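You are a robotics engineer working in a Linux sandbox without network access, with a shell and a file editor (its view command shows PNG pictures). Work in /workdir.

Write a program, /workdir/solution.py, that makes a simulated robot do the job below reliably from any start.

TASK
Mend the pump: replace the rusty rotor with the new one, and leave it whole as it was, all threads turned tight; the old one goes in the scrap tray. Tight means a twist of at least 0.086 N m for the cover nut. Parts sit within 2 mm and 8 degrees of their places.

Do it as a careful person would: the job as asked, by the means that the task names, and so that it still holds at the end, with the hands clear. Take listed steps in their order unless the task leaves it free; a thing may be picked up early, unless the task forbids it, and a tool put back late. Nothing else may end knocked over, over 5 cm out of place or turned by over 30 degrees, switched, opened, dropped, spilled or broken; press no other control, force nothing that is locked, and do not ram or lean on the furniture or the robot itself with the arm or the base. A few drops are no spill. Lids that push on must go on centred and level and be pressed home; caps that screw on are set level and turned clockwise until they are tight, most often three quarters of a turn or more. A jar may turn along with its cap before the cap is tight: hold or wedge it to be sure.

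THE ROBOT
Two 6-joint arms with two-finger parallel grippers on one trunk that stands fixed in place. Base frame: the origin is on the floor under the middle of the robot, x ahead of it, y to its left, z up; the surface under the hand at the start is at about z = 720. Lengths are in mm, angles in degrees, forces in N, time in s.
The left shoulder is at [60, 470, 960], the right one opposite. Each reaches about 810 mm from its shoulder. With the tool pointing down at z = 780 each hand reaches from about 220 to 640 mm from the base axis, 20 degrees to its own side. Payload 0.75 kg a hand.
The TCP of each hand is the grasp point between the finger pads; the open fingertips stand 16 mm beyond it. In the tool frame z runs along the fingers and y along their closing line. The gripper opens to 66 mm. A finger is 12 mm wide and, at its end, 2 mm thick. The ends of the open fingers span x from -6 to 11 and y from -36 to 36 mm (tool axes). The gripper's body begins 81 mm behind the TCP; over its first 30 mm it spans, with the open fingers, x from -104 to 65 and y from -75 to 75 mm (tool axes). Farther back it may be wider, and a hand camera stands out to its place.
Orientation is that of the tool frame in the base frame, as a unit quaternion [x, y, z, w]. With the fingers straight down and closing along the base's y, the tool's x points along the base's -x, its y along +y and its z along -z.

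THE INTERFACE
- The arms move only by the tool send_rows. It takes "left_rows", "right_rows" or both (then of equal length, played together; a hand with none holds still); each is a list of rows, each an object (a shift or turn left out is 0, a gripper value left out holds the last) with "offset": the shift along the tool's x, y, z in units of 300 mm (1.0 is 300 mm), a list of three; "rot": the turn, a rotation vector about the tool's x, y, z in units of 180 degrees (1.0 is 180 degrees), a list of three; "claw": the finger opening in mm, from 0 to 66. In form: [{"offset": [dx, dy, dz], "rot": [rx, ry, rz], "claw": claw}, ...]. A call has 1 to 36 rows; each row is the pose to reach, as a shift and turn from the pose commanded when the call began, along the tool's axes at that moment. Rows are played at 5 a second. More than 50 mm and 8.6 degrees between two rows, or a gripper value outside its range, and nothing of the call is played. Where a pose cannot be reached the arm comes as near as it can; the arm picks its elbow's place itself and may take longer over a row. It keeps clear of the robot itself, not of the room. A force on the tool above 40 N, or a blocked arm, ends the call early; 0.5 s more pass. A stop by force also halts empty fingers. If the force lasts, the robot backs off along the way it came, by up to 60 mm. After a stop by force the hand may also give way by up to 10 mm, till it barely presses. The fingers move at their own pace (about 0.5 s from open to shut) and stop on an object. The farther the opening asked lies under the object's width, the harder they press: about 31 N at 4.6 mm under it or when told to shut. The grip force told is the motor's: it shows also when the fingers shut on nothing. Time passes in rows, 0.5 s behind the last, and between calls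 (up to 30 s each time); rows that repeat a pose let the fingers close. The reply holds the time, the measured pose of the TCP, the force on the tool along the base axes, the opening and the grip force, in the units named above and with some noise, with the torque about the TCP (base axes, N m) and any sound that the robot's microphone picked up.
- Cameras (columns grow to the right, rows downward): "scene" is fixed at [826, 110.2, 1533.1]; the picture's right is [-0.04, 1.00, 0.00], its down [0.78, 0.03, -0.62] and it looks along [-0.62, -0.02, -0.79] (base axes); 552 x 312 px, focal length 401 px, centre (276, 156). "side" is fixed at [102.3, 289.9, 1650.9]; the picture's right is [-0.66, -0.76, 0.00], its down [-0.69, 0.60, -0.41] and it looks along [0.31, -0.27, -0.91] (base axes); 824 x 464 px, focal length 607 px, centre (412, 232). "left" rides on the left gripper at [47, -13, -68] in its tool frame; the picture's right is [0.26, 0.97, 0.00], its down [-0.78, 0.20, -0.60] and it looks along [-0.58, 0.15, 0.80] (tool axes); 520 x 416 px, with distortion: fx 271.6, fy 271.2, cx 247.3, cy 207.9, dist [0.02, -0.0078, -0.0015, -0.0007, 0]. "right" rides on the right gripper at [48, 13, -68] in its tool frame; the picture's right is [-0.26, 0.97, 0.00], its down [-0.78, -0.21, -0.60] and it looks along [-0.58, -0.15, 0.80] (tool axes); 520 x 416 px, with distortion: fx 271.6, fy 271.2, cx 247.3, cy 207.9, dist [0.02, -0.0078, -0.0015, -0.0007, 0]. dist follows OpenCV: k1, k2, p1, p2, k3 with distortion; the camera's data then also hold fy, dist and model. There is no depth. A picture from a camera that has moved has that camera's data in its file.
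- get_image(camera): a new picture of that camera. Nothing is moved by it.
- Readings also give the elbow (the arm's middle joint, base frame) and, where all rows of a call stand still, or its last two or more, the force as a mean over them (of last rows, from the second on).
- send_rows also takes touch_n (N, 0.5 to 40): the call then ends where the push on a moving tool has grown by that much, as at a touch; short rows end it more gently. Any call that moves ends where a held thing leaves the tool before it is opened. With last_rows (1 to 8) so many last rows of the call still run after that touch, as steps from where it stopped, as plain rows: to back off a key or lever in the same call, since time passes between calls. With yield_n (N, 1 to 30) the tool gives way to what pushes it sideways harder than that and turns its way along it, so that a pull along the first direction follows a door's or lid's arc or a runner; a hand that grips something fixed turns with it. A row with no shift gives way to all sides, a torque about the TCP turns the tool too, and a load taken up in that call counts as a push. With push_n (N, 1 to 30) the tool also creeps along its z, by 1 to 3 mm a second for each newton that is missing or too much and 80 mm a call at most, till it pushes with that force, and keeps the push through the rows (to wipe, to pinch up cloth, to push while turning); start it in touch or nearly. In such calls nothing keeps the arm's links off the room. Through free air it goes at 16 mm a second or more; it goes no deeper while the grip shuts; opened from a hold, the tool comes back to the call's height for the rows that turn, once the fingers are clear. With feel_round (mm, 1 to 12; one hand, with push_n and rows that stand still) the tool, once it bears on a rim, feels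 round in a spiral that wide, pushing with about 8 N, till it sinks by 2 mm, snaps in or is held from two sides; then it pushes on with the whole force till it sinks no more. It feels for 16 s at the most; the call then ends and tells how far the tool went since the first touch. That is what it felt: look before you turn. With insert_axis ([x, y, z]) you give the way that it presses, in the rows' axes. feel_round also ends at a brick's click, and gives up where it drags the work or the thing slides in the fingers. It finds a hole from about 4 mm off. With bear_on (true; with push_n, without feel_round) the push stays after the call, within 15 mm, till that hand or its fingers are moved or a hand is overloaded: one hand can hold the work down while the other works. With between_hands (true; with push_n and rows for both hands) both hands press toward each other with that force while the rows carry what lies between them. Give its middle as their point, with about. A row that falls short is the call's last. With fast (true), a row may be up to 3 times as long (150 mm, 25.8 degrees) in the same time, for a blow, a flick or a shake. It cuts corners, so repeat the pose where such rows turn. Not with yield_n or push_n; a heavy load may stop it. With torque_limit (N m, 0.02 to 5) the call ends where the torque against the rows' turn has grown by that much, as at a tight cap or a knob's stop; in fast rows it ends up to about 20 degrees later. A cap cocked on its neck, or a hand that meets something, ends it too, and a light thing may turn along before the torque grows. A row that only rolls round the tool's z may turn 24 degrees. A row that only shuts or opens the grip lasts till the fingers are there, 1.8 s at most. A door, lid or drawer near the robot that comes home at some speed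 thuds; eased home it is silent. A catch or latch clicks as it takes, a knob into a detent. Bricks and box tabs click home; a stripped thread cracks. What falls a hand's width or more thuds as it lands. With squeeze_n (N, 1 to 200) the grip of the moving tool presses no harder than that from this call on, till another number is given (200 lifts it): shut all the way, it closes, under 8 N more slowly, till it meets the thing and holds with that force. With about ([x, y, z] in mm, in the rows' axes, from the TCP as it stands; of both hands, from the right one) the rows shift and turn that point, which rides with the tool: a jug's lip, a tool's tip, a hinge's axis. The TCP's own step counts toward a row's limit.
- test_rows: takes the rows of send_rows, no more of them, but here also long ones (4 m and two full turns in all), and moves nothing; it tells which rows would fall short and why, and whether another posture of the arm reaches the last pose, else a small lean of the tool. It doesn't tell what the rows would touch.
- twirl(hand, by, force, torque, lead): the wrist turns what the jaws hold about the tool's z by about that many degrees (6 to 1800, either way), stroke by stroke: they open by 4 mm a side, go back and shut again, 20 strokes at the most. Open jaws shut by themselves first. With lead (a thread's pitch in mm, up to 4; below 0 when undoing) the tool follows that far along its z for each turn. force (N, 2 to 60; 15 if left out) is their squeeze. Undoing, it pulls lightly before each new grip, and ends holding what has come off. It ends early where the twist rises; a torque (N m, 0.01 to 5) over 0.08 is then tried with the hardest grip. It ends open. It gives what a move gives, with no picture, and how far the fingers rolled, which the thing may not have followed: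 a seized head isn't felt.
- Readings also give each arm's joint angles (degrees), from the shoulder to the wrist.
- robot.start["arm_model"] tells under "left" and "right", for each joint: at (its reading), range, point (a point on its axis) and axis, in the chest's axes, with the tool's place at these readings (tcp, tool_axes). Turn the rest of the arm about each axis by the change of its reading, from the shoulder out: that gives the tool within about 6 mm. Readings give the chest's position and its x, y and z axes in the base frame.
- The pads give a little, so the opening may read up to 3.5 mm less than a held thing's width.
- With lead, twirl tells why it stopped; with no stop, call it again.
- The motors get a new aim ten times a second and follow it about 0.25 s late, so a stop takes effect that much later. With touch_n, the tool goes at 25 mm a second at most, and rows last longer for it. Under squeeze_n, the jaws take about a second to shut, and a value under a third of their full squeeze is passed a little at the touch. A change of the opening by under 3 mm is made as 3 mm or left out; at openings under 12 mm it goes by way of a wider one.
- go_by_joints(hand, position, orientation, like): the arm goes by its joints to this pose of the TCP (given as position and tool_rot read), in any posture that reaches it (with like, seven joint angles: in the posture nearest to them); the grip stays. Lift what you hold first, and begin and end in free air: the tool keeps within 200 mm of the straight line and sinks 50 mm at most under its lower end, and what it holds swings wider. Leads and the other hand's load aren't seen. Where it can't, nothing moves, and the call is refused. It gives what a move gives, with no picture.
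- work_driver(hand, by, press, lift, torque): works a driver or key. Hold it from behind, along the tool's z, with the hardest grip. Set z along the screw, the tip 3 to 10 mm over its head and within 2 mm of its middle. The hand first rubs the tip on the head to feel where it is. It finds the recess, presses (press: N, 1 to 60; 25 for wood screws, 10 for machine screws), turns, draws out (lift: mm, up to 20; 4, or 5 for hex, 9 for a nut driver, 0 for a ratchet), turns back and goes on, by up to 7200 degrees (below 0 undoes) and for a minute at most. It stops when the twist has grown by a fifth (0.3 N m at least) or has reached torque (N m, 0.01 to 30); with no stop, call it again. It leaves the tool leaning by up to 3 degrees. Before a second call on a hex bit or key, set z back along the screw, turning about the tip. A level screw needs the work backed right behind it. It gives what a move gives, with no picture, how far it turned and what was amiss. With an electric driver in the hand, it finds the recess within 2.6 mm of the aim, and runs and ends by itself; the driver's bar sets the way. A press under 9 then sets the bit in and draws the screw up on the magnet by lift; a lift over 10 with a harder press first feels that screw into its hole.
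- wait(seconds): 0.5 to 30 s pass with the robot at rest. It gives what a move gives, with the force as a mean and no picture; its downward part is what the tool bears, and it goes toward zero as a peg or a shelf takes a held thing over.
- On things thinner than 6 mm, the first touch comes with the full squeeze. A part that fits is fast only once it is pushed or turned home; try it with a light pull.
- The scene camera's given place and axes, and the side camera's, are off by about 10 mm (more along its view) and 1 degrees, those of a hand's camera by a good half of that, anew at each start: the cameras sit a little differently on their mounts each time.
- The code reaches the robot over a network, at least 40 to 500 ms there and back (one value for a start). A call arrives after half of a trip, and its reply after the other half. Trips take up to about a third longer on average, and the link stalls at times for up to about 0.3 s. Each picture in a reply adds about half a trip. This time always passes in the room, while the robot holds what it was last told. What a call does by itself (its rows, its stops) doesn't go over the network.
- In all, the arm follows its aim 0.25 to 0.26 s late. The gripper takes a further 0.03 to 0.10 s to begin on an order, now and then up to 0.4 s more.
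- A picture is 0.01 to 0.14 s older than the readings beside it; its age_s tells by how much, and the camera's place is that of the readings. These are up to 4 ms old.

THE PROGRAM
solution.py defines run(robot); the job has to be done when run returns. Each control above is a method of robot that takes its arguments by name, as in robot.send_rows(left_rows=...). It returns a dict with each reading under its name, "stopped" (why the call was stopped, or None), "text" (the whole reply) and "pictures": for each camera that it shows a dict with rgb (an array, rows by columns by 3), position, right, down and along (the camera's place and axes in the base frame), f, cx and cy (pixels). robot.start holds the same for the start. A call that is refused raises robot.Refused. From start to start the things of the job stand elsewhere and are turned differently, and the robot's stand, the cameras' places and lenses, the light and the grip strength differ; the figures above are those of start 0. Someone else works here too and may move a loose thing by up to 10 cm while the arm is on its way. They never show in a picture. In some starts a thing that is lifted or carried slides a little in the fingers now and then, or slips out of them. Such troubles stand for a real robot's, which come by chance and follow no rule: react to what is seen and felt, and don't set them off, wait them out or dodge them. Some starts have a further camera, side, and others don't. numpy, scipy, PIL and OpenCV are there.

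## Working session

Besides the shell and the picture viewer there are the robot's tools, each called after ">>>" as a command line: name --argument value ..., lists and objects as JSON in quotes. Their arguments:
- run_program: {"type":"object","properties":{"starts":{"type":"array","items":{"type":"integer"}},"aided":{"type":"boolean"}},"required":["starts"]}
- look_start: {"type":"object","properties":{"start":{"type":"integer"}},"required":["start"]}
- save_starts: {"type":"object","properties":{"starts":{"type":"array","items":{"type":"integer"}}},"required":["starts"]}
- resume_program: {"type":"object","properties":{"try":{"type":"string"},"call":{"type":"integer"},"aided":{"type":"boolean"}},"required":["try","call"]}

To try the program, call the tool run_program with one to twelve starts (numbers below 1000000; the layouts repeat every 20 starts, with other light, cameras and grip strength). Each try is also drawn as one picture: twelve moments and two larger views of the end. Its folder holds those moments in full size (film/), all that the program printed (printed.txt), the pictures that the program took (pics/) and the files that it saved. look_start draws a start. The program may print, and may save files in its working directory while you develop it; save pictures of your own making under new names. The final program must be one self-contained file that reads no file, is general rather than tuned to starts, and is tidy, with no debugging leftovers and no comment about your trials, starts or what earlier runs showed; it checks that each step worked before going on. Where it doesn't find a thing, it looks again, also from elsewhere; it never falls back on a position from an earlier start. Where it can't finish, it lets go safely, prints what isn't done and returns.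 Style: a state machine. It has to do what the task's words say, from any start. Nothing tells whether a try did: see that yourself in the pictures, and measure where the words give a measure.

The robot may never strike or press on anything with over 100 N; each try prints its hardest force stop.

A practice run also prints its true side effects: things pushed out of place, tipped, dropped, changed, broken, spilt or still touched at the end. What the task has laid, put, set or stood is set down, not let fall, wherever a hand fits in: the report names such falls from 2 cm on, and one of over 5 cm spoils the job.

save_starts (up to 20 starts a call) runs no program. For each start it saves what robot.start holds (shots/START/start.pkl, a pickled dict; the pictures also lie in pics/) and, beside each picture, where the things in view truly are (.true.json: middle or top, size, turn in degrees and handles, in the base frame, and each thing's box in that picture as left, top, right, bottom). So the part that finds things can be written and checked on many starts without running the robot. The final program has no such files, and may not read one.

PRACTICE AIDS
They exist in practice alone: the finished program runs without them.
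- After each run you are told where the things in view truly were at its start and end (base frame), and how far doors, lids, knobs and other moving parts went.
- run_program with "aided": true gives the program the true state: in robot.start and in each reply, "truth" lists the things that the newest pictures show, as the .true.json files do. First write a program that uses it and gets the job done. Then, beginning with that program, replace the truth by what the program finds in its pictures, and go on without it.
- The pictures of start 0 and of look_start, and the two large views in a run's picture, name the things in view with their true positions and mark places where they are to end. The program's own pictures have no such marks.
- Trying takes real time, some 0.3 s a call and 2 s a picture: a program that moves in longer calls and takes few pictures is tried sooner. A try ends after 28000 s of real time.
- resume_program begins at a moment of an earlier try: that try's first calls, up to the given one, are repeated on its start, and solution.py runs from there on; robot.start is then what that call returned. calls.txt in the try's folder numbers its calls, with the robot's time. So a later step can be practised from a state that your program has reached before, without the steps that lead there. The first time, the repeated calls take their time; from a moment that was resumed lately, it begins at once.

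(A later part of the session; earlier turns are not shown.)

View /workdir/v/m.png

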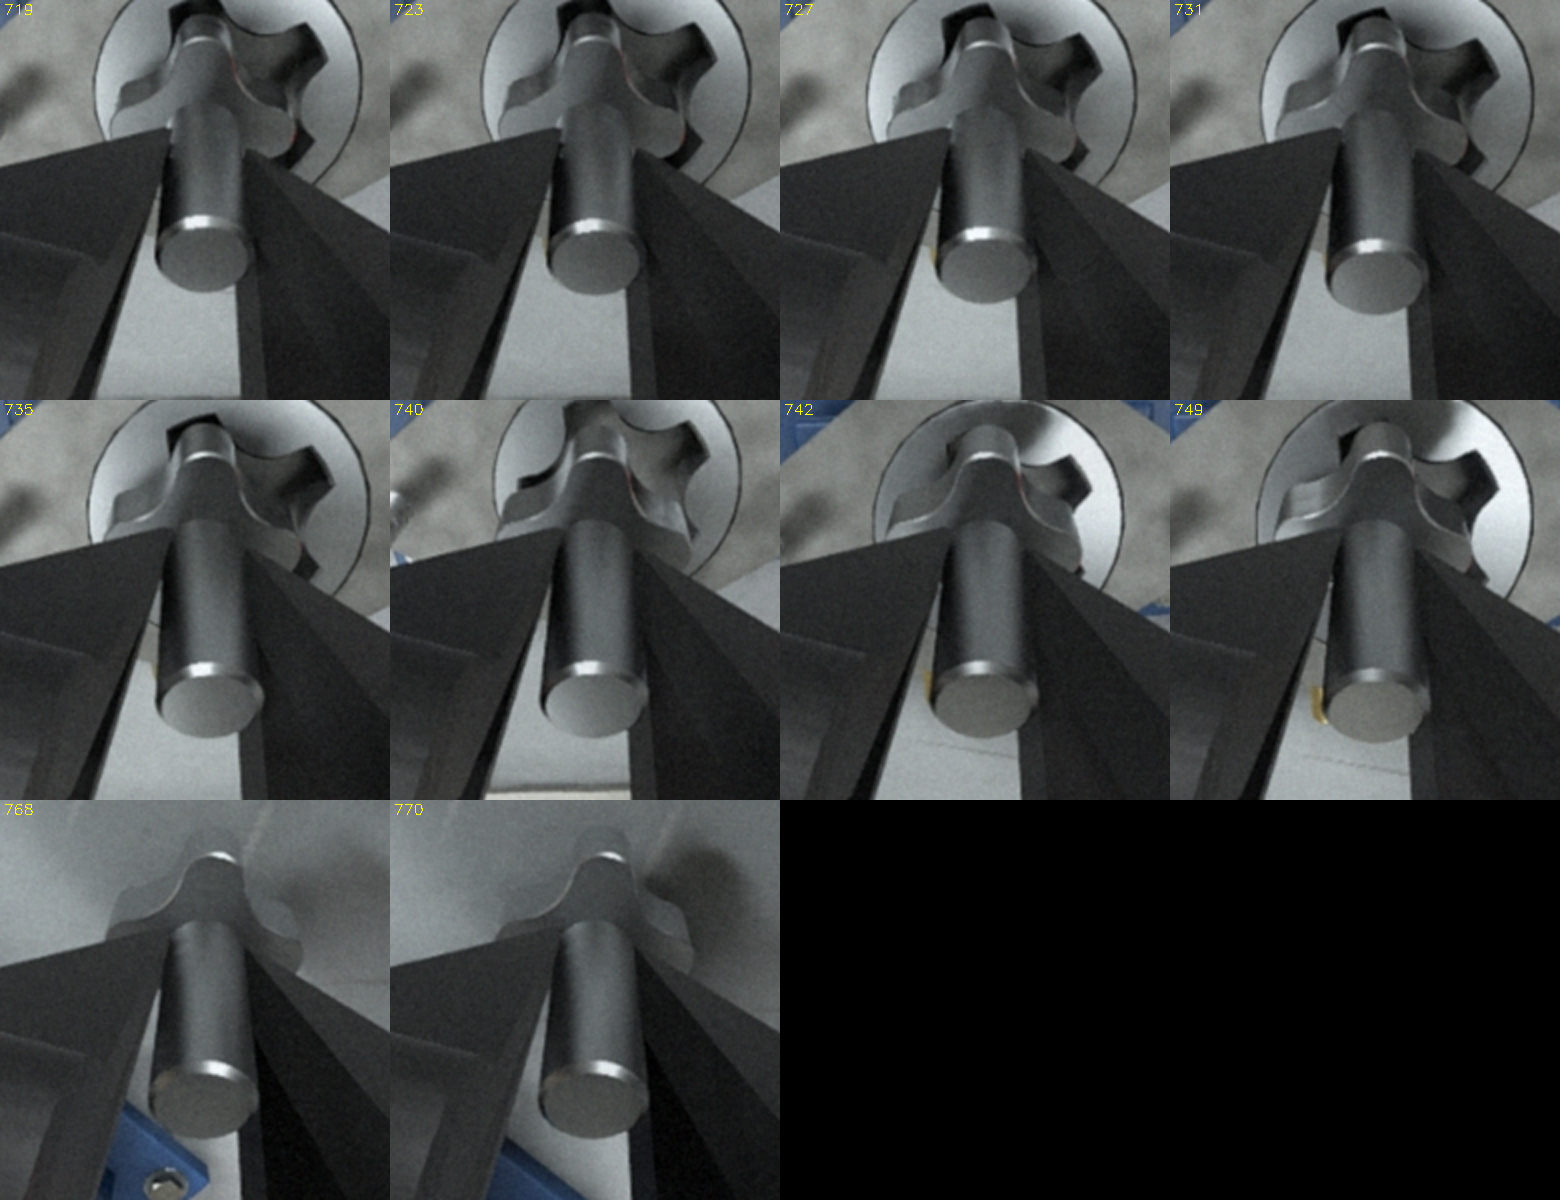

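```bash
cd /workdir && diff <(cat bak/v12/*.py) <(cat src/*.py); wc -l src/*.py; ls runs | tail -5
```

```text
306c306,307
<     that lie on an edge, and score is their share of the visible ones.
---
>     that lie on an edge, score is their share of the visible ones, and extent is how many small patches
>     of the pictures they fall into.
311c312
<         self.covariance, self.hits, self.score = covariance, 0, 0.0
---
>         self.covariance, self.hits, self.score, self.extent = covariance, 0, 0.0, 0
325c326,328
<         self.hits = int((np.abs(self._errors(self.values)) < 1.0).sum())
---
>         on_edge = np.abs(self._errors(self.values)) < 1.0
>         self.hits = int(on_edge.sum())
>         self.extent = len(np.unique(np.vstack([pixels for *_, pixels, _ in self.matches])[on_edge] // 5, axis=0))
907,908c910,911
<     def all_turns(self):
<         """The thing turned coarsely in all ways about its middle."""
---
>     def tilted(self, tilts):
>         """The thing tilted by each of some angles about its middle, coarsely in all ways."""
910c913
<                 for tilt in range(0, 181, 30) for way in np.arange(0, 359, 30 / max(np.sin(np.radians(tilt)), 0.01))
---
>                 for tilt in tilts for way in np.arange(0, 359, 30 / max(np.sin(np.radians(tilt)), 0.01))
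1144a1148
> COCKED = 7
1148a1153
> PAD = pose([2.3, 0, 10.6])
1255c1260
<         over_seat = grid([], [], []) if thing.seat is None else thing.seat[:3, 3] + grid([0], [0], range(24))
---
>         seats = [] if thing.seat is None else [thing.seat[:3, 3]]
1259c1264,1265
<         resting += likely_poses(views, thing.solids, thing.headings(pose()), over_seat, 3)
---
>         for seat in seats:
>             resting += likely_poses(views, thing.solids, thing.headings(pose()), seat + grid([0], [0], range(24)), 3)
1268,1269c1274,1280
<         rough = likely_poses(views, thing.solids, thing.all_turns(), places, 60, 2.5)
<         yield shaken_home(views, thing.solids, rough, [2, 2, 2, 7, 7, 7], 10)
---
>         rough = likely_poses(views, thing.solids, thing.tilted(range(0, 181, 30)), places, 60, 2.5)
>         propped = shaken_home(views, thing.solids, rough, [2, 2, 2, 7, 7, 7], 10)
>         for seat in seats:
>             places = seat + thing.centre + grid(range(-12, 13, 4), range(-12, 13, 4), range(0, 21, 4))
>             rough = likely_poses(views, thing.solids, thing.tilted((15, 30)), places, 15, 2.5)
>             propped += shaken_home(views, thing.solids, rough, [2, 2, 2, 7, 7, 7], 3)
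>         yield propped
1343a1355,1364
>     def sight_caught(self, arm):
>         """See how a held part sits that has caught on an edge, which may push it up and swing it in the fingers."""
>         views, axes = [self.look(arm)], arm.tool[:3, :3]
>         swings = [PAD @ pose(rotation=turn_y(angle)) @ inverse(PAD) @ arm.grip for angle in range(-24, 25, 8)]
>         fit = max((self.best_fit(arm.held, views, [raised(arm.tool @ swing, slide)], IN_HAND, FAR, axes)
>                    for swing in swings for slide in (-4, 0, 4)), key=lambda fit: fit.extent ** 2 * fit.score)
>         if fit.score > 0.4:
>             arm.grip = inverse(arm.tool) @ fit.pose
>         arm.held.pose = arm.tool @ arm.grip
> 
1456c1477
<         arm.lower(raised(tool, -10), across=3)
---
>         borne = arm.lower(raised(tool, -30), across=3)
1458c1479
<         if not -8 < arm.held.pose[2, 3] - goal[2, 3] < 5:
---
>         if not borne or arm.held.pose[2, 3] > goal[2, 3] + 5:
1512a1534,1540
>     def line_up(self, arm, goal, sight):
>         """Bring the held part just over a pose, however a sighting shows it to sit in the fingers."""
>         sight(arm)
>         arm.move(raised(goal, 6) @ inverse(arm.grip), 2)
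>         sight(arm)
>         arm.settle(raised(goal, 2.5) @ inverse(arm.grip), 0.5, 2)
> 
1514,1520c1542,1545
<         """Lower the held part to a pose in the pump; it first meets it entry mm higher up."""
<         part = arm.held
<         self.travel(arm, raised(goal, entry + 18) @ inverse(arm.grip))
<         self.sight_held(arm)
<         arm.move(raised(goal, entry + 6) @ inverse(arm.grip), 2)
<         self.sight_held(arm)
<         arm.settle(raised(goal, entry + 2.5) @ inverse(arm.grip), 0.5, 2)
---
>         """Lower the held part to a pose in the pump; it first meets it entry mm higher up, and may catch there."""
>         part, mouth, sight = arm.held, raised(goal, entry), self.sight_held
>         self.travel(arm, raised(mouth, 18) @ inverse(arm.grip))
>         self.line_up(arm, mouth, sight)
1522c1547,1550
<             if radius:
---
>             if radius and tilt_of(part.pose) > COCKED:
>                 arm.lift(mouth[2, 3] + 6 - part.pose[2, 3], 28)
>                 self.line_up(arm, mouth, sight)
>             elif radius:
1525,1526c1553,1556
<             self.sight_held(arm)
<             if part.pose[2, 3] < goal[2, 3] + play:
---
>             if part is self.new and (arm.tool @ arm.grip)[2, 3] > goal[2, 3] + 2 * play:
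>                 sight = self.sight_caught
>             sight(arm)
>             if part.pose[2, 3] < goal[2, 3] + play and tilt_of(part.pose) < COCKED:
  120 src/a_geom.py
  427 src/b_vision.py
  327 src/c_arm.py
  263 src/d_plan.py
  789 src/e_job.py
 1926 total
053_start190
053_start191
054_start182
055_start182
056_start182
```

```bash
cd /workdir && cat src/e_job.py
```

```text
# ---------------------------------------------------------------- the skills

NARROW = (2, 2, 2)
NEAR = (6, 4, 2, 2)
FAR = (12, 8, 5, 3, 2, 2)
IN_PLACE = [0.3, 0.3, 0.1, 0.1, 0.1, 0.5]
STANDING = [4, 4, 0.1, 0.1, 0.1, 8]
ASKEW = [4, 4, 4, 8, 8, 8]
IN_HAND = [0.7, 0.3, 2.5, 0.5, 4, 1.5]
ROTOR_LEEWAY = 5
COCKED = 7
TIGHT_TWIST = 0.16
PINCH_TURN = 5  # how far beyond whole turns a nut goes till it has that twist
LOOKOUT_RANGE = np.array([110, 220])
BACKED_OFF = pose([0, 0, -70])
PAD = pose([2.3, 0, 10.6])


class Mechanic:
    """Knows where the things are, and how to look for them, carry them and turn them."""

    def __init__(self, robot):
        self.robot = robot
        self.nuts, self.cover, self.old, self.new = make_parts()
        self.parts = [self.cover, self.old, self.new, *self.nuts]
        self.tray = Thing("scrap tray", TRAY, 180, bulk=TRAY_BULK)
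        self.things = [self.tray, *self.parts]
        self.obstacles = []
        self.arms = [Arm(robot, name) for name in ("right", "left")]
        self.working = list(self.arms)
        self.table = TableMap()
        self.hemmed_in = None

    # What is where

    def scenery(self, without=None):
        """All known solids; the seated cover and the housing, unless a lost cover may hide it, are landmarks."""
        for arm in self.arms:
            if arm.held:
                arm.held.pose = arm.tool @ arm.grip
        landmark = COVER[0] if self.cover.seated else None
        housing = [solid.at(pose(), solid.flat and self.cover.lost) for solid in HOUSING]
        return housing + [solid.at(thing.pose, solid is not landmark) for thing in self.things
                          if thing is not without and not thing.lost for solid in thing.bulk]

    def room(self, without=None, more=()):
        right, left = (arm.calibration[6:9] + apply(arm.base, arm.shoulder) for arm in self.arms)
        body = ROBOT_BODY.at(pose((right + left) / 2 * [1, 1, 0], turn_z(heading(left - right) - 90)))
        return Room(self.table.bare, [*self.scenery(without), *self.obstacles, body, *more])

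    def look(self, arm, search=0):
        """Take a picture with a hand, and set the arm right by the pump if it shows."""
        view = arm.look()
        view.shows_pump = arm.sight_pump(view, self.scenery(), search)
        return view

    def look_round(self, arm, place):
        """Four views from above a place, with the wrist rolled on in between."""
        goal = arm.within_reach(arm.upright(place))
        way = 1 if arm.roll_left(1) > arm.roll_left(-1) else -1
        self.travel(arm, turned(goal, way * (307 - arm.roll_left(way, goal))), None if arm.held else 66)
        views = []
        while len(views) < 4:
            if views and not arm.roll(90 * way):
                raise Trouble(f"the {arm.name} hand was stopped")
            views.append(self.look(arm))
            if arm.held:
                views[-1].maps["free"] *= views[-1].beside([apply(arm.tool @ arm.grip, arm.held.corners)], 8)
        return views

    def calibrate(self, arm):
        """Set an arm right by views of its fingers and of the pump; gives those of the pump and the table."""
        self.travel(arm, arm.within_reach(arm.upright([-15, -55 * arm.sign, 165])))
        if not arm.sight_fingers():
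            raise Trouble(f"the {arm.name} camera doesn't show the fingers")
        by_fingers = arm.calibration, arm.doubt
        views = [self.look(arm, 60)]
        if not views[0].shows_pump:
            raise Trouble("the pump isn't where it seemed to be")
        for x, y, z, yaw in ((-10, 50, 150, 80), (-15, 50, 135, 0), (-20, 0, 160, -70)):
            arm.move(arm.within_reach(arm.upright([x, -y * arm.sign, z], yaw * arm.sign)))
            views.append(self.look(arm, 15))
        views += self.look_round(arm, [-30, -150 * arm.sign, 200])
        if not arm.recalibrate(views, self.scenery(), *by_fingers):
            raise Trouble(f"the {arm.name} camera's views of the pump don't agree")
        return views

    def best_fit(self, thing, views, guesses, doubt, reaches=NEAR, axes=np.eye(3)):
        """The best fit from some guesses; a shiny thing is also sought narrowly, lest its highlights mislead."""
        others = self.scenery(thing)
        fits = (fit_pose(views, thing.solids + [solid.at(inverse(guess), True) for solid in others],
                         guess, doubt, steps, axes)
                for guess in guesses for steps in [reaches] + [NARROW] * thing.shiny)
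        return max(fits, key=lambda fit: fit.hits * fit.score)

    def sight(self, thing, views, doubt, reaches=NEAR, axes=np.eye(3), guesses=None):
        """Fit a thing's pose anew; tells whether it is about where it was thought to be."""
        fit = self.best_fit(thing, views, guesses or [thing.pose], doubt, reaches, axes)
        if fit.score > 0.4:
            thing.pose = fit.pose
        return fit.score > 0.4

    def sight_loose(self, part, view, reaches=NEAR):
        """Sight a part that rests on something, and may be turned otherwise than it seemed."""
        return self.sight(part, [view], STANDING, reaches, guesses=[turned(part.pose, yaw) for yaw in (0, -15, 15, 30)])

    def is_gone(self, thing, views):
        """Whether the views show a thing's place without the thing."""
        fit = self.best_fit(thing, views, [thing.pose], [2, 2, 1.5, 1, 1, 5])
        return fit.visible > 40 and fit.hits < 0.33 * fit.visible

    def props(self, thing, within):
        """How high whatever might bear a thing stands, up to some distance from each cell of the table."""
        tops = np.maximum(tops_of(self.scenery(thing)), 22 * ~self.table.bare)
        return cv2.dilate(tops, np.ones((int(2 * within / CELL),) * 2))

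    def guesses(self, thing, views, rests, within):
        """Yield likely poses of a thing: first in one of these rests on some surface, then propped up anyhow."""
        tops = tops_of(self.scenery(thing))
        away = np.linalg.norm(TABLE[..., :2] - thing.middle()[:2], axis=2)
        near = (depth_within(~self.table.bare) < 25 + thing.radius / 2) & (away < within)
        places = np.r_[TABLE[near], (TABLE + tops[..., None] * UP)[near & (tops > 0)]]
        seats = [] if thing.seat is None else [thing.seat[:3, 3]]
        corners = apply(thing.pose, thing.corners)
        sunk = (tops[cells(corners)] - corners[:, 2]).max()
        resting = [raised(thing.pose, sunk * (abs(sunk) < 6))]
        for seat in seats:
            resting += likely_poses(views, thing.solids, thing.headings(pose()), seat + grid([0], [0], range(24)), 3)
        for rest in rests:
            rough = likely_poses(views, thing.solids, thing.headings(rest), places, 30)
            resting += shaken_home(views, thing.solids, rough, [2, 2, 0, 0, 0, 7], 10)
        yield resting
        props = self.props(thing, thing.radius)
        near &= (away < 130) & (TABLE[..., :2] % 6 == 0).all(2)
        places = np.vstack([TABLE[near & (props + thing.radius * (props > 0) > z - 8)] + z * UP
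                            for z in range(6, 100, 6)])
        rough = likely_poses(views, thing.solids, thing.tilted(range(0, 181, 30)), places, 60, 2.5)
        propped = shaken_home(views, thing.solids, rough, [2, 2, 2, 7, 7, 7], 10)
        for seat in seats:
            places = seat + thing.centre + grid(range(-12, 13, 4), range(-12, 13, 4), range(0, 21, 4))
            rough = likely_poses(views, thing.solids, thing.tilted((15, 30)), places, 15, 2.5)
            propped += shaken_home(views, thing.solids, rough, [2, 2, 2, 7, 7, 7], 3)
        yield propped

    def merit(self, thing, views, fit):
        """How well a fit shows a thing, best where the table was bare; 0 if it is sunk in something or floats."""
        corners = apply(fit.pose, thing.corners)
        core = apply(fit.pose, np.outer((0, 1, 1.7) if thing is self.cover else (1, 1.7), thing.centre))
        below = self.props(thing, 8)[cells(corners)]
        sunk = corners[:, 2].min() < -4 or any(solid.contains(point) for solid in HOUSING[:3] for point in core)
        if sunk or (corners[:, 2] - below).min() > 8:
            return 0
        hits = fit.hits
        if thing is self.cover:  # its outline is the same from both sides, so its boss has to tell
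            boss = fit_pose(views, BOSS, fit.pose, IN_PLACE, (2,))
            hits += boss.hits - boss.visible / 4
        return hits / max(fit.visible, 220) * (1 + 0.25 * np.mean(below == 0))

    def find(self, thing, views, within=np.inf, upright=False):
        """Search views for a thing, up to some distance from where it was; tells whether it shows."""
        others = [part for part in self.parts if part not in (thing, self.cover) and not part.lost]
        views = [view.without([apply(part.pose, part.corners) for part in others]) for view in views]
        best, best_merit = None, thing.least_score
        for guesses in self.guesses(thing, views, thing.rests[:1] if upright else thing.rests, within):
            for guess in guesses + [guess @ pose(8 * UP, DOWN) for guess in guesses if thing is self.cover]:
                fit = self.best_fit(thing, views, [guess], STANDING, NEAR[1:])
                askew = self.best_fit(thing, views, [fit.pose], ASKEW, FAR[1:])
                merits = self.merit(thing, views, fit), self.merit(thing, views, askew) - 0.05
                change = difference(askew.pose, fit.pose)
                if max(merits) > best_merit:
                    propped = merits[1] > merits[0] + 0.05 and (not -4 < change[2] < 3 or norm(change[3:5]) > 5)
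                    best, best_merit = (askew if propped else fit).pose, max(merits)
            if upright or best_merit > thing.least_score + 0.1:
                break
        if best is not None:
            thing.pose = turned(best, 180 * (thing is self.cover and best[:3, 0] @ thing.pose[:3, 0] < 0))
        return best is not None

    def seek(self, thing, views):
        """Look for a lost thing: in these views, then where it last was, then all over the table."""
        def look_at(place, height):
            arm = min(self.arms, key=lambda arm: (not arm.held, 60 * (arm not in self.working) + arm.sign * place[1]))
            place = place - np.clip(norm(place) - 110, 0, 50) * unit(place)
            return self.look_round(arm, np.r_[place / max(norm(place / LOOKOUT_RANGE), 1), height])

        stations = [(thing.middle()[:2], 160), ((-40, -200), 190), ((-40, 200), 190), ((-100, 0), 200), ((90, 0), 200)]
        for station in stations + [None]:
            if self.find(thing, views):
                close = look_at(thing.middle()[:2], 165)
                if self.find(thing, close, 25):
                    thing.lost = thing.hidden = False
                    return close
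            if station:
                views = look_at(np.array(station[0], float), station[1]) + views[:8]
        thing.hidden = True
        return []

    def note_seated(self, part):
        """Tell from its pose whether a part sits in its place; a nut does once it is on its stud."""
        error = difference(part.pose, part.seat)
        height, tilt = (10, 6) if part in self.nuts else (1.3, 2.7)
        part.seated = norm(error[:2]) < 2 and error[2] < height and tilt_of(part.pose) < tilt

    def in_tray(self, part):
        return bool(np.all(np.abs(apply(inverse(self.tray.pose), part.middle())) < [64, 54, 45]))

    def sight_held(self, arm):
        """See how the held part sits in the fingers by now; it may have slid down or turned in them."""
        part = arm.held
        view = self.look(arm)
        part.pose = arm.tool @ arm.grip
        guesses = [raised(part.pose, -slide) for slide in np.arange(0, np.clip(part.overhang(arm.tool) - 3, 1, 25), 7)]
        guesses += [turned(part.pose, yaw) for yaw in (-8, 8, -16, 16, -25, 25) if part not in self.nuts]
        if self.sight(part, [view], IN_HAND, FAR, arm.tool[:3, :3], guesses):
            arm.grip = inverse(arm.tool) @ part.pose
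        return view

    def sight_caught(self, arm):
        """See how a held part sits that has caught on an edge, which may push it up and swing it in the fingers."""
        views, axes = [self.look(arm)], arm.tool[:3, :3]
        swings = [PAD @ pose(rotation=turn_y(angle)) @ inverse(PAD) @ arm.grip for angle in range(-24, 25, 8)]
        fit = max((self.best_fit(arm.held, views, [raised(arm.tool @ swing, slide)], IN_HAND, FAR, axes)
                   for swing in swings for slide in (-4, 0, 4)), key=lambda fit: fit.extent ** 2 * fit.score)
        if fit.score > 0.4:
            arm.grip = inverse(arm.tool) @ fit.pose
        arm.held.pose = arm.tool @ arm.grip

    # Moving about

    def park(self, arm):
        self.travel(arm, arm.upright(apply(arm.base, [300, -arm.sign * 400, 1010])), 66, alone=False)
        self.working.remove(arm)

    def travel(self, arm, goal, opening=None, alone=True):
        """Go to a pose in free air over whatever is in the way, with the other arm parked."""
        for other in [other for other in self.working if alone and other is not arm]:
            self.park(other)
        self.working += [arm] * (arm not in self.working)
        start = arm.tool
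        marks = [goal]
        if self.table.bare is not None:
            room = self.room(self.arms[0].held or self.arms[1].held)
            points = hand_points(round(max(arm.opening, opening or 0)))
            if arm.held:
                points = np.r_[points, apply(arm.grip, arm.held.corners[::3])]
            change = difference(goal, start)
            if abs(arm.joints_for(goal)[5] - arm.joints[5]) > 20:
                points = np.vstack([points @ turn_z(angle) for angle in range(0, 360, 20)])
            way = [nudged(start, change * share) for share in np.linspace(0, 1, int(norm(change[:3]) / 8) + 2)]
            lacking = np.array([12 - room.clearance(apply(mark, points), 1) for mark in way])
            if lacking.max() > 4:
                level = max(mark[2, 3] + lack for mark, lack in zip(way, lacking) if lack > 0)
                marks = [arm.within_reach(raised(end, level - end[2, 3])) for end in (start, goal)
                         if level > end[2, 3] + 2] + marks
        for mark in marks:
            if norm(difference(mark, arm.tool)[:2]) > 20:
                arm.anchor()
            arm.move(mark, 12 if arm.held else 20, opening if mark is goal else None)

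    # Picking and placing

    def spots_for(self, part, more=()):
        """Where a part that is out of the pump may be set down on the table."""
        return self.room(part, more).free_spots(part, part.rests[:1], near=part.seat[:2, 3])

    def tray_spots(self):
        room = self.room(self.old)
        floor = room.heights[cells(self.tray.pose[:3, 3])]
        return room.free_spots(self.old, self.old.rests, floor, self.tray.pose[:2, 3], apart=20)

    def arrange(self, part, goals, into_seat=False):
        """Choose the arm, grasp and goal for a part; if need be it is first stood elsewhere on the table."""
< truncated lines 273-460 >
...ight, pace in ((14, 4), (0, 2)):
            grasp = self.wound_up(arm, nut, way)
            arm.move(raised(nut.pose @ grasp, height), pace, nut.hold.width + 12)
            self.sight_nut(arm, nut, 3)
        self.grip(arm, nut, grasp)
        return arm

    def regrip(self, arm, nut, way):
        """Let go of a nut, wind the wrist back, and take it by its flats again."""
        arm.release()
        arm.relax()
        arm.jaws(nut.hold.width + 12)
        grasp = self.wound_up(arm, nut, way)
        arm.roll(way * (arm.roll_left(way) - arm.roll_left(way, nut.pose @ grasp)))
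        self.sight_nut(arm, nut, 1.5)
        self.grip(arm, nut, grasp)

    def unscrew(self, arm, nut):
        """Turn the held nut up its stud until a light pull lifts it off."""
        for stroke in range(14):
            arm.relax(-0.6)
            arm.roll(min(arm.roll_left(1), 300))
            if (stroke >= 7 or nut.pose[2, 3] > COVER_TOP + 7.3) and arm.lift(8, 8):
                nut.seated = False
                self.sight_held(arm)
                return
            self.regrip(arm, nut, 1)
        raise Trouble("a nut doesn't come off")

    def screw_down(self, arm, nut):
        """Run the held nut down its stud until the twist reads tight."""
        idle = [0.0]
        for _ in range(14):
            arm.relax(1.1 if (arm.tool @ arm.grip)[2, 3] > COVER_TOP + 5 else 0.3)
            while arm.roll_left(-1) > 30:
                pace = 5 if (arm.tool @ arm.grip)[2, 3] < COVER_TOP + 3.5 else 15
                if arm.roll(-min(arm.roll_left(-1) - 25, 34 * pace), pace, torque_limit=0.08):
                    idle.append(arm.twist)
                elif self.tighten(arm, TIGHT_TWIST + max(np.median(idle) - 0.03, 0)):
                    return
            self.regrip(arm, nut, -1)
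        raise Trouble("a nut doesn't get tight")

    def tighten(self, arm, twist):
        """Turn on in small steps; tells whether the twist got this high."""
        twists = [0.0]
        arm.relax()
        for _ in range(7):
            arm.roll(-3, 3)
            twists.append(arm.twist)
            if np.mean(twists[-2:]) > twist:
                print(f"A nut is turned to {np.mean(twists[-2:]):.2f} N m.")
                return True
        return False


# ---------------------------------------------------------------- the state machine

SETBACKS_PER_STATE = 8


class Job(Mechanic):
    """Each state does its work and names the next one; a trouble leads to the state recover."""

    def __init__(self, robot):
        super().__init__(robot)
        self.state = "survey"
        self.setbacks = Counter()
        self.trouble = None

    def run(self):
        while self.state:
            self.step()

    def step(self):
        try:
            self.state = getattr(self, self.state)()
        except Exception as trouble:
            print(f"Setback in {self.state}: {trouble}")
            self.trouble = str(trouble)
            self.setbacks[self.state] += 1
            self.state = "recover" if self.setbacks[self.state] <= SETBACKS_PER_STATE else "finish"

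    def loose_parts(self):
        return [part for part in self.parts if not (part.lost or part.seated)]

    def strays(self):
        return [part for part in self.loose_parts() if part.on_pump() and not part.overturned()]

    def closed(self):
        """Whether the cover is back on; till then it may lie over a lost nut."""
        return self.new.seated and self.cover.seated

    def work_left(self):
        """The states that still have work to do, in their order."""
        opening = not self.new.seated
        needs = {"take_nut_off": opening and any(nut.seated for nut in self.nuts),
                 "take_cover_off": opening and self.cover.seated,
                 "scrap_old_rotor": self.old.seated or self.old.dropped or not self.in_tray(self.old),
                 "fit_new_rotor": opening,
                 "turn_rotor_home": not opening and abs(self.new.turn_from_seat()) > ROTOR_LEEWAY,
                 "put_cover_on": not self.closed(),
                 "put_nut_on": not all(nut.tight for nut in self.nuts)}
        return [state for state, needed in needs.items() if needed]

    def survey(self):
        """Find the pump, set both arms right by it, and look over the table."""
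        self.table = TableMap()
        views = [View(picture) for picture in self.robot.start["pictures"].values()]
        if self.setbacks:
            for arm in self.arms:
                arm.set_bench(pose())
            arm = self.arms[self.setbacks["survey"] % 2]
            views = self.look_round(arm, [330, -30 * arm.sign * self.setbacks["survey"], 1030])
            self.park(arm)
            views += [View(self.robot.get_image(camera=name)["pictures"][name])
                      for name in ("scene", "side") if name in self.robot.start["pictures"]]
        bench = find_pump(views, 720)
        for arm in self.arms:
            arm.set_bench(bench)
        views = [view for arm in self.arms for view in self.calibrate(arm)]
        self.table.update(views, self.scenery())
        for thing in (self.tray, self.new):
            thing.lost = not self.find(thing, views, upright=True)
        self.table.update(views, self.scenery())
        roll = Thing("kitchen roll", KITCHEN_ROLL, 360)  # as grey as the table, so the map misses it
        guesses = likely_poses(views, roll.solids, [pose()], TABLE[::2, ::2].reshape(-1, 3), 12, 1.8)
        if self.sight(roll, views, STANDING, FAR, guesses=guesses):
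            self.obstacles = [Solid(circle(62), 0, 235).at(roll.pose)]
        return "check"

    def check(self):
        """See that the loose things are where they were, find those that aren't, and choose the next step."""
        arm = self.working[-1]
        views = self.look_round(arm, [0, 0, 170])
        for thing in self.things:
            if not (thing.lost or thing.seated or thing is arm.held):
                thing.lost = self.is_gone(thing, views)
        for thing in self.things:
            if thing.lost and (self.closed() or not thing.hidden) and (thing is self.tray or not arm.held):
                views += self.seek(thing, views)
                if thing in self.parts and not thing.lost:
                    self.note_seated(thing)
        self.table.update(views, self.scenery())
        missing = [thing for thing in self.things if thing.lost and (thing not in self.nuts or self.closed())]
        if missing:
            self.trouble = f"the {missing[0].name} is nowhere to be seen"
        if arm.held or self.strays():
            return "clear_away"
        if missing:
            return "finish"
        if self.hemmed_in:
            return "push_clear"
        if any(part.overturned() for part in self.loose_parts()):
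            return "turn_cover_over" if self.cover.overturned() else "turn_nut_over"
        return (self.work_left() + ["finish"])[0]

    def take_nut_off(self):
        nut = next(nut for nut in self.nuts if nut.seated)
        kept = self.room(self.cover).route(self.arms, self.cover, self.spots_for(self.cover), False)[2]
        arm = self.grip_nut(nut, 1)
        self.unscrew(arm, nut)
        self.set_down(arm, self.easiest(arm, self.spots_for(nut, [COVER[0].at(kept)])))
        return "check"

    def take_cover_off(self):
        arm, grasp, goal = self.arrange(self.cover, self.spots_for(self.cover))
        self.take(arm, self.cover, grasp)
        self.set_down(arm, goal)
        return "check"

    def scrap_old_rotor(self):
        """Set the rusty rotor down in the tray; one that has fallen in is picked up once more if it can be."""
        self.old.dropped = False
        arm, grasp, goal = self.arrange(self.old, self.tray_spots())
        self.take(arm, self.old, grasp)
        self.set_down(arm, goal)
        return "check"

    def fit_new_rotor(self):
        """Lower the new rotor in mesh with the ring's teeth, however the ring stands."""
        arm, grasp, goal = self.arrange(self.new, [(turned(self.new.seat, yaw), 0) for yaw in range(0, 360, 90)], True)
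        self.travel(arm, raised(goal @ grasp, 40), 66)
        view = self.look(arm)
        ring = max((fit_pose([view], RING, pose([0, ECCENTRICITY, BODY_TOP], turn_z(yaw)), [0.4, 0.4, 0.3, 0.3, 0.3, 6])
                    for yaw in range(-36, 36, 9)), key=lambda fit: fit.score)
        goal = turned(goal, 1.25 * wrap(yaw_of(ring.pose), 72))
        self.take(arm, self.new, grasp)
        self.insert(arm, goal, 14, 2.5, 2.5)
        self.leave_seated(arm, goal)
        return "check"

    def turn_rotor_home(self):
        """Turn the new rotor in the pump, and the ring with it, till it stands as the old one did."""
        arm, grasp, _ = self.arrange(self.new, [(self.new.pose, 0)], True)
        self.reach_for(arm, self.new, grasp)
        self.grip(arm, self.new, grasp)
        arm.relax()
        arm.roll(-self.new.turn_from_seat(), 3)
        self.leave_seated(arm, self.new.seat)
        if abs(self.new.turn_from_seat()) > ROTOR_LEEWAY:
            raise Trouble("the new rotor is still turned from its place")
        return "check"

    def put_cover_on(self):
        arm, grasp, goal = self.arrange(self.cover, [(self.cover.seat, 0)], True)
        self.travel(arm, raised(goal @ grasp, 45), 66)
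        self.look(arm)
        self.take(arm, self.cover, grasp)
        self.insert(arm, goal, 38, 2.5, 1.0)
        self.leave_seated(arm, goal)
        return "check"

    def put_nut_on(self):
        nut = next(nut for nut in self.nuts if not nut.tight)
        if nut.seated:
            arm = self.grip_nut(nut, -1)
        else:
            starts = [turned(raised(nut.seat, 7.5), yaw) for yaw in range(PINCH_TURN, 360, 60)]
            arm, grasp, _ = self.arrange(nut, [(start, 0) for start in starts], True)
            self.take(arm, nut, grasp)
            goal = max(starts, key=lambda start: arm.reaches(start @ grasp, 6) * arm.roll_left(-1, start @ grasp))
            self.insert(arm, goal, 4.5, 2.2, 0)
        self.screw_down(arm, nut)
        self.let_go(arm)
        if not self.sight_nut(arm, nut, 30):
            raise Trouble("a nut isn't on its stud")
        if nut.pose[2, 3] > COVER_TOP + 3.5:
            self.unscrew(self.grip_nut(nut, 1), nut)
            raise Trouble("a nut jams on its stud")
        nut.tight = True
        return "check"

    def clear_away(self):
        """Set down a part that is left in the hand, or has fallen onto the pump."""
        arm = self.working[-1]
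        part = arm.held or self.strays()[0]
        spots = [(spot, cost + 3 + tilt_of(spot) / 10) for spot, cost in self.room(part).free_spots(part, part.rests)]
        if part is self.old and not self.tray.lost:
            spots += self.tray_spots()
        if not arm.held:
            arm, grasp, _ = self.arrange(part, spots)
            self.take(arm, part, grasp)
        self.set_down(arm, self.easiest(arm, spots))
        return "check"

    def push_clear(self):
        """Push a part that no hand can grasp where it lies out into the open."""
        part, self.hemmed_in = self.hemmed_in, None
        arm, first, last = self.room(part).push(self.arms, part)
        self.travel(arm, raised(first, 65), 0)
        self.look(arm)
        arm.move(first, 3)
        arm.settle(first, 1.5)
        part.lost = True
        arm.move(last, 2)
        arm.move(raised(last, 65), 5)
        return "check"

    def turn_cover_over(self):
        """Bring the overturned cover upright by passing it from hand to hand, as low and as near as can be."""
        def taker_costs(place):
            tools = place @ by_boss.grasps
            return sum(room.strain(taker, tools @ change, by_boss.opening) / 2 for change in (pose(), BACKED_OFF))

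        cover, by_boss, room = self.cover, self.cover.holds[0], self.room(self.cover)
        on_end = [raised(cover.lying(tilt, roll), z) for tilt, roll, z in grid((70, 90, 110), (90, 270), (15, 60, 120))]
        spots = [(spot, cost + spot[2, 3] / 15 + norm(difference(spot, cover.pose)[:2]) / 70)
                 for spot, cost in room.free_spots(cover, on_end, apart=70)]
        giver, grasp, _ = self.arrange(cover, spots)
        cover.rim_holds.sort(key=lambda hold: hold is cover.hold)  # should this hold fail, another comes next
        taker = next(arm for arm in self.arms if arm is not giver)
        self.take(giver, cover, grasp)
        spots = [(spot, cost + taker_costs(spot).min()) for spot, cost in spots if giver.sign * spot[1, 2] > 0.5]
        self.travel(giver, self.easiest(giver, spots, BACKED_OFF) @ inverse(giver.grip))
        self.sight_held(giver)
        self.hand_over(giver, taker, by_boss.grasps[taker_costs(cover.pose).argmin()])
        self.sight_held(taker)
        self.set_down(taker, self.easiest(taker, self.spots_for(cover)))
        return "check"

    def turn_nut_over(self):
        """Tip an overturned nut past its balance, low over the table, and draw the hand away."""
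        nut = next(part for part in self.loose_parts() if part.overturned())
        rolls = round(heading(nut.pose[2, :2] * [-1, 1]), -1) + np.array([0, 60, 120])
        rests = [raised(nut.lying(tilt, roll), 6) for tilt in (20, 35, 50, 100) for roll in rolls]
        spots = [(spot, cost + tilt_of(spot) / 6) for spot, cost in self.room(nut).free_spots(nut, rests)]
        arm, grasp, _ = self.arrange(nut, spots)
        self.take(arm, nut, grasp)
        back = pose([0, 0, -15])
        tool = self.easiest(arm, spots, back) @ inverse(arm.grip)
        self.travel(arm, raised(tool, 25))
        arm.lower(raised(tool, -3), across=3)
        arm.relax()
        arm.release().lost = True
        arm.jaws(nut.hold.opening)
        arm.move(raised(arm.tool @ back, 8), 3)
        arm.move(raised(arm.tool, 40), 5)
        return "check"

    def recover(self):
        """Get the hand free of the work, with the part that it holds unless that is fast."""
        if self.table.bare is None:
            return "survey"
        for arm in self.working:
            if arm.held and (arm.held.seated or not arm.lift(45, 28)):
                self.let_go(arm)
            if not arm.held:
                arm.jaws(max(arm.opening, 26))
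                arm.move(arm.within_reach(raised(arm.tool, max(130 - arm.tool[2, 3], 5))), 8)
        return "check"

    def finish(self):
        """Leave the hands empty and clear, and tell what isn't done."""
        for arm in list(self.working):
            with suppress(Exception):
                if arm.held:
                    arm.lower(raised(arm.tool, -arm.tool[2, 3]), 6, 3)
                    self.let_go(arm)
            with suppress(Exception):
                self.park(arm)
        if self.work_left():
            print(f"Stopped, as {self.trouble}. Not done:", ", ".join(self.work_left()).replace("_", " "))
        else:
            print("The pump is mended.")
        return None


def run(robot):
    Job(robot).run()
```

```bash
cd /workdir && sed -n 268,465p src/e_job.py
```

```text
        floor = room.heights[cells(self.tray.pose[:3, 3])]
        return room.free_spots(self.old, self.old.rests, floor, self.tray.pose[:2, 3], apart=20)

    def arrange(self, part, goals, into_seat=False):
        """Choose the arm, grasp and goal for a part; if need be it is first stood elsewhere on the table."""
        for _ in range(4):
            try:
                arm, grasp, goal, direct = self.room(part).route(self.arms, part, goals, into_seat)
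            except Trouble:
                self.hemmed_in = None if part.on_pump() or self.in_tray(part) else part
                raise
            if direct:
                return arm, grasp, goal
            self.take(arm, part, grasp)
            self.set_down(arm, goal)
        raise Trouble(f"the {part.name} can't be brought to its place")

    def reach_for(self, arm, part, grasp):
        """Bring the open fingers down round a part, looking at it on the way."""
        above = part.overhang(part.pose @ grasp) + 8
        self.travel(arm, raised(part.pose @ grasp, above + 20), part.hold.opening)
        for height, reaches in ((above, FAR), (0, NEAR)):
            view = self.look(arm)
            if part.seated:
                self.sight(part, [view], IN_PLACE)
            elif not self.sight_loose(part, view, reaches) and self.is_gone(part, [view]):
                part.lost = True
                raise Trouble(f"the {part.name} is no longer where it was")
            arm.move(raised(part.pose @ grasp, height), 3)
        self.sight(part, [self.look(arm)], IN_PLACE if part.seated else STANDING)

    def grip(self, arm, part, grasp):
        """Shut the fingers on a part; they draw it into their middle."""
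        for _ in range(4):
            if not arm.settle(part.pose @ grasp, 0.8, 1.4) or arm.pull < -12:
                arm.relax(-0.5)
            arm.jaws(part.hold.width - 12)
            if abs(arm.opening / part.hold.width - 1) < 0.105:
                grip = inverse(arm.tool) @ part.pose
                arm.held, arm.grip = part, pose([0, -apply(grip, part.hold.point)[1], 0]) @ grip
                return
            arm.jaws(part.hold.opening)
            if part in self.nuts and part.seated:
                self.sight_nut(arm, part, 30)
            elif not (part.seated or self.sight_loose(part, self.look(arm))):
                break
        raise Trouble(f"the fingers missed the {part.name}")

    def take(self, arm, part, grasp):
        """Pick a part up, drawing it straight off if it is on the pump."""
        self.reach_for(arm, part, grasp)
        self.grip(arm, part, grasp)
        if not part.on_pump():
            arm.move(raised(arm.tool, 20), 3)
        elif not arm.lift(42 if part is self.cover else 27, 28):
            raise Trouble(f"the {part.name} is stuck")
        part.seated = False
        self.sight_held(arm)

    def let_go(self, arm):
        """Open the fingers and rise clear of the part."""
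        arm.relax(0.5)
        part = arm.release()
        arm.jaws(part.hold.opening)
        arm.move(raised(arm.tool, part.overhang(arm.tool) + 15), 4)

    def touch_down(self, arm, goal):
        """Lower the held part till the surface bears it."""
        arm.move(raised(goal, 10) @ inverse(arm.grip), 4)
        self.sight_held(arm)
        tool = goal @ inverse(arm.grip)
        arm.move(raised(tool, 3), 2)
        borne = arm.lower(raised(tool, -30), across=3)
        self.sight_held(arm)
        if not borne or arm.held.pose[2, 3] > goal[2, 3] + 5:
            raise Trouble(f"the {arm.held.name} doesn't come to stand at the right height")

    def set_down(self, arm, goal):
        """Stand the held part on the table or in the tray; a spot that won't take it is shunned from then on."""
        part = arm.held
        self.travel(arm, raised(goal, 34) @ inverse(arm.grip))
        view = self.sight_held(arm)
        if part is self.old and norm(goal[:2, 3] - self.tray.pose[:2, 3]) < 60:
            self.tray.lost = self.is_gone(self.tray, [view])
            if self.tray.lost:
                raise Trouble("the scrap tray is no longer where it was")
        try:
            self.touch_down(arm, goal)
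        except Trouble:
            if arm.held:
                self.obstacles.append(Solid(circle(4, goal[:2, 3]), 0, TRAY_FLOOR + 1))
            raise
        self.let_go(arm)
        part.pose = nudged(goal, difference(part.pose, goal) * [1, 1, 0, 0, 0, 1])
        if not self.sight_loose(part, self.look(arm)):
            part.lost = True
            raise Trouble(f"the {part.name} didn't stay as it was set down")

    def easiest(self, arm, spots, then=pose()):
        """The spot that suits the held part best, with room for the hand to move on by then."""
        room, tools = self.room(arm.held), np.reshape([spot for spot, _ in spots], (-1, 4, 4)) @ inverse(arm.grip)
        costs = [cost for _, cost in spots]
        for change in (pose(), then) if spots else ():
            costs = costs + room.strain(arm, tools @ change, arm.held.hold.opening) / 2
        if not np.isfinite(costs).any():
            raise Trouble(f"there is no room for the {arm.held.name}")
        return spots[np.argmin(costs)][0]

    def hand_over(self, giver, taker, grasp):
        """Let the other hand take the held cover by its boss; whichever hand is left empty withdraws."""
        cover, rim_hold = self.cover, self.cover.hold
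        cover.hold = cover.holds[0]
        try:
            self.travel(taker, cover.pose @ grasp @ BACKED_OFF, cover.hold.opening, alone=False)
            for gap, shifts in ((35, (-8, 0, 8)), (15, [0]), (0, [0])):
                guesses = [pose(shift) @ cover.pose for shift in grid(shifts, shifts, shifts)]
                if not self.sight(cover, [self.look(taker)], ASKEW, FAR, guesses=guesses):
                    raise Trouble(f"the {taker.name} camera doesn't show the cover")
                giver.grip = inverse(giver.tool) @ cover.pose
                taker.move(cover.pose @ grasp @ pose(-gap * UP), 4)
            self.grip(taker, cover, grasp)
            giver.release()
        finally:
            idle, opening = (giver, rim_hold.opening) if taker.held else (taker, cover.hold.opening)
            cover.hold = cover.hold if taker.held else rim_hold
            idle.jaws(opening)
            idle.move(idle.tool @ BACKED_OFF, 4)
            self.park(idle)

    def line_up(self, arm, goal, sight):
        """Bring the held part just over a pose, however a sighting shows it to sit in the fingers."""
        sight(arm)
        arm.move(raised(goal, 6) @ inverse(arm.grip), 2)
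        sight(arm)
        arm.settle(raised(goal, 2.5) @ inverse(arm.grip), 0.5, 2)

    def insert(self, arm, goal, entry, play, twist):
        """Lower the held part to a pose in the pump; it first meets it entry mm higher up, and may catch there."""
        part, mouth, sight = arm.held, raised(goal, entry), self.sight_held
        self.travel(arm, raised(mouth, 18) @ inverse(arm.grip))
        self.line_up(arm, mouth, sight)
        for radius in (0, 1.0, 1.6, 2.2, 1.6, 2.8):
            if radius and tilt_of(part.pose) > COCKED:
                arm.lift(mouth[2, 3] + 6 - part.pose[2, 3], 28)
                self.line_up(arm, mouth, sight)
            elif radius:
                arm.wiggle(radius, twist * radius)
            arm.lower(raised(goal, -4) @ inverse(arm.grip))
            if part is self.new and (arm.tool @ arm.grip)[2, 3] > goal[2, 3] + 2 * play:
                sight = self.sight_caught
            sight(arm)
            if part.pose[2, 3] < goal[2, 3] + play and tilt_of(part.pose) < COCKED:
                part.seated = True
                return
        raise Trouble(f"the {part.name} doesn't go into its place")

    def leave_seated(self, arm, goal):
        """Let go of an inserted part, and see that it sits right."""
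        part = arm.held
        part.lost = True
        self.let_go(arm)
        part.pose, part.seated = goal, False
        if self.sight(part, [self.look(arm)], [0.5, 0.5, 1, 1.5, 1.5, 4], FAR[1:]):
            part.lost = False
            self.note_seated(part)
        if not part.seated:
            raise Trouble(f"the {part.name} doesn't sit right")

    # Nuts

    def sight_nut(self, arm, nut, doubt):
        """See how high a nut sits on its stud and how it is turned, which is known within doubt."""
        nut.pose = pose([*nut.seat[:2, 3], np.clip(nut.pose[2, 3], COVER_TOP, 71)], turn_z(yaw_of(nut.pose)))
        guesses = [turned(raised(nut.pose, height), yaw) for height in (0, -2.5, 2.5)
                   for yaw in range(-30, 30, 10) if abs(yaw) <= doubt]
        on_stud = [0.2, 0.2, 1.0, 0.1, 0.1, min(doubt, 5)]
        return self.sight(nut, [self.look(arm)], on_stud, (4, 3, 2, 2), guesses=guesses)

    def wound_up(self, arm, nut, way):
        """The grasp of a nut from which the wrist can turn it farthest: way 1 undoes, -1 tightens."""
        grasps = nut.hold.grasps[nut.hold.straight & arm.reaches(nut.pose @ nut.hold.grasps, 2)]
        if not len(grasps):
            raise Trouble("a nut is out of reach")
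        return max(grasps, key=lambda grasp: arm.roll_left(way, nut.pose @ grasp))

    def grip_nut(self, nut, way):
        """Take a nut that is on its stud by its flats; gives the arm."""
        arm = self.room(nut).route(self.arms, nut, [(nut.pose, 0)], True)[0]
        self.travel(arm, raised(nut.pose @ self.wound_up(arm, nut, way), 28), nut.hold.opening + 6)
        nut.lost = not self.sight_nut(arm, nut, 30)
        if nut.lost:
            raise Trouble("a nut isn't on its stud")
        for height, pace in ((14, 4), (0, 2)):
            grasp = self.wound_up(arm, nut, way)
            arm.move(raised(nut.pose @ grasp, height), pace, nut.hold.width + 12)
            self.sight_nut(arm, nut, 3)
        self.grip(arm, nut, grasp)
        return arm
```

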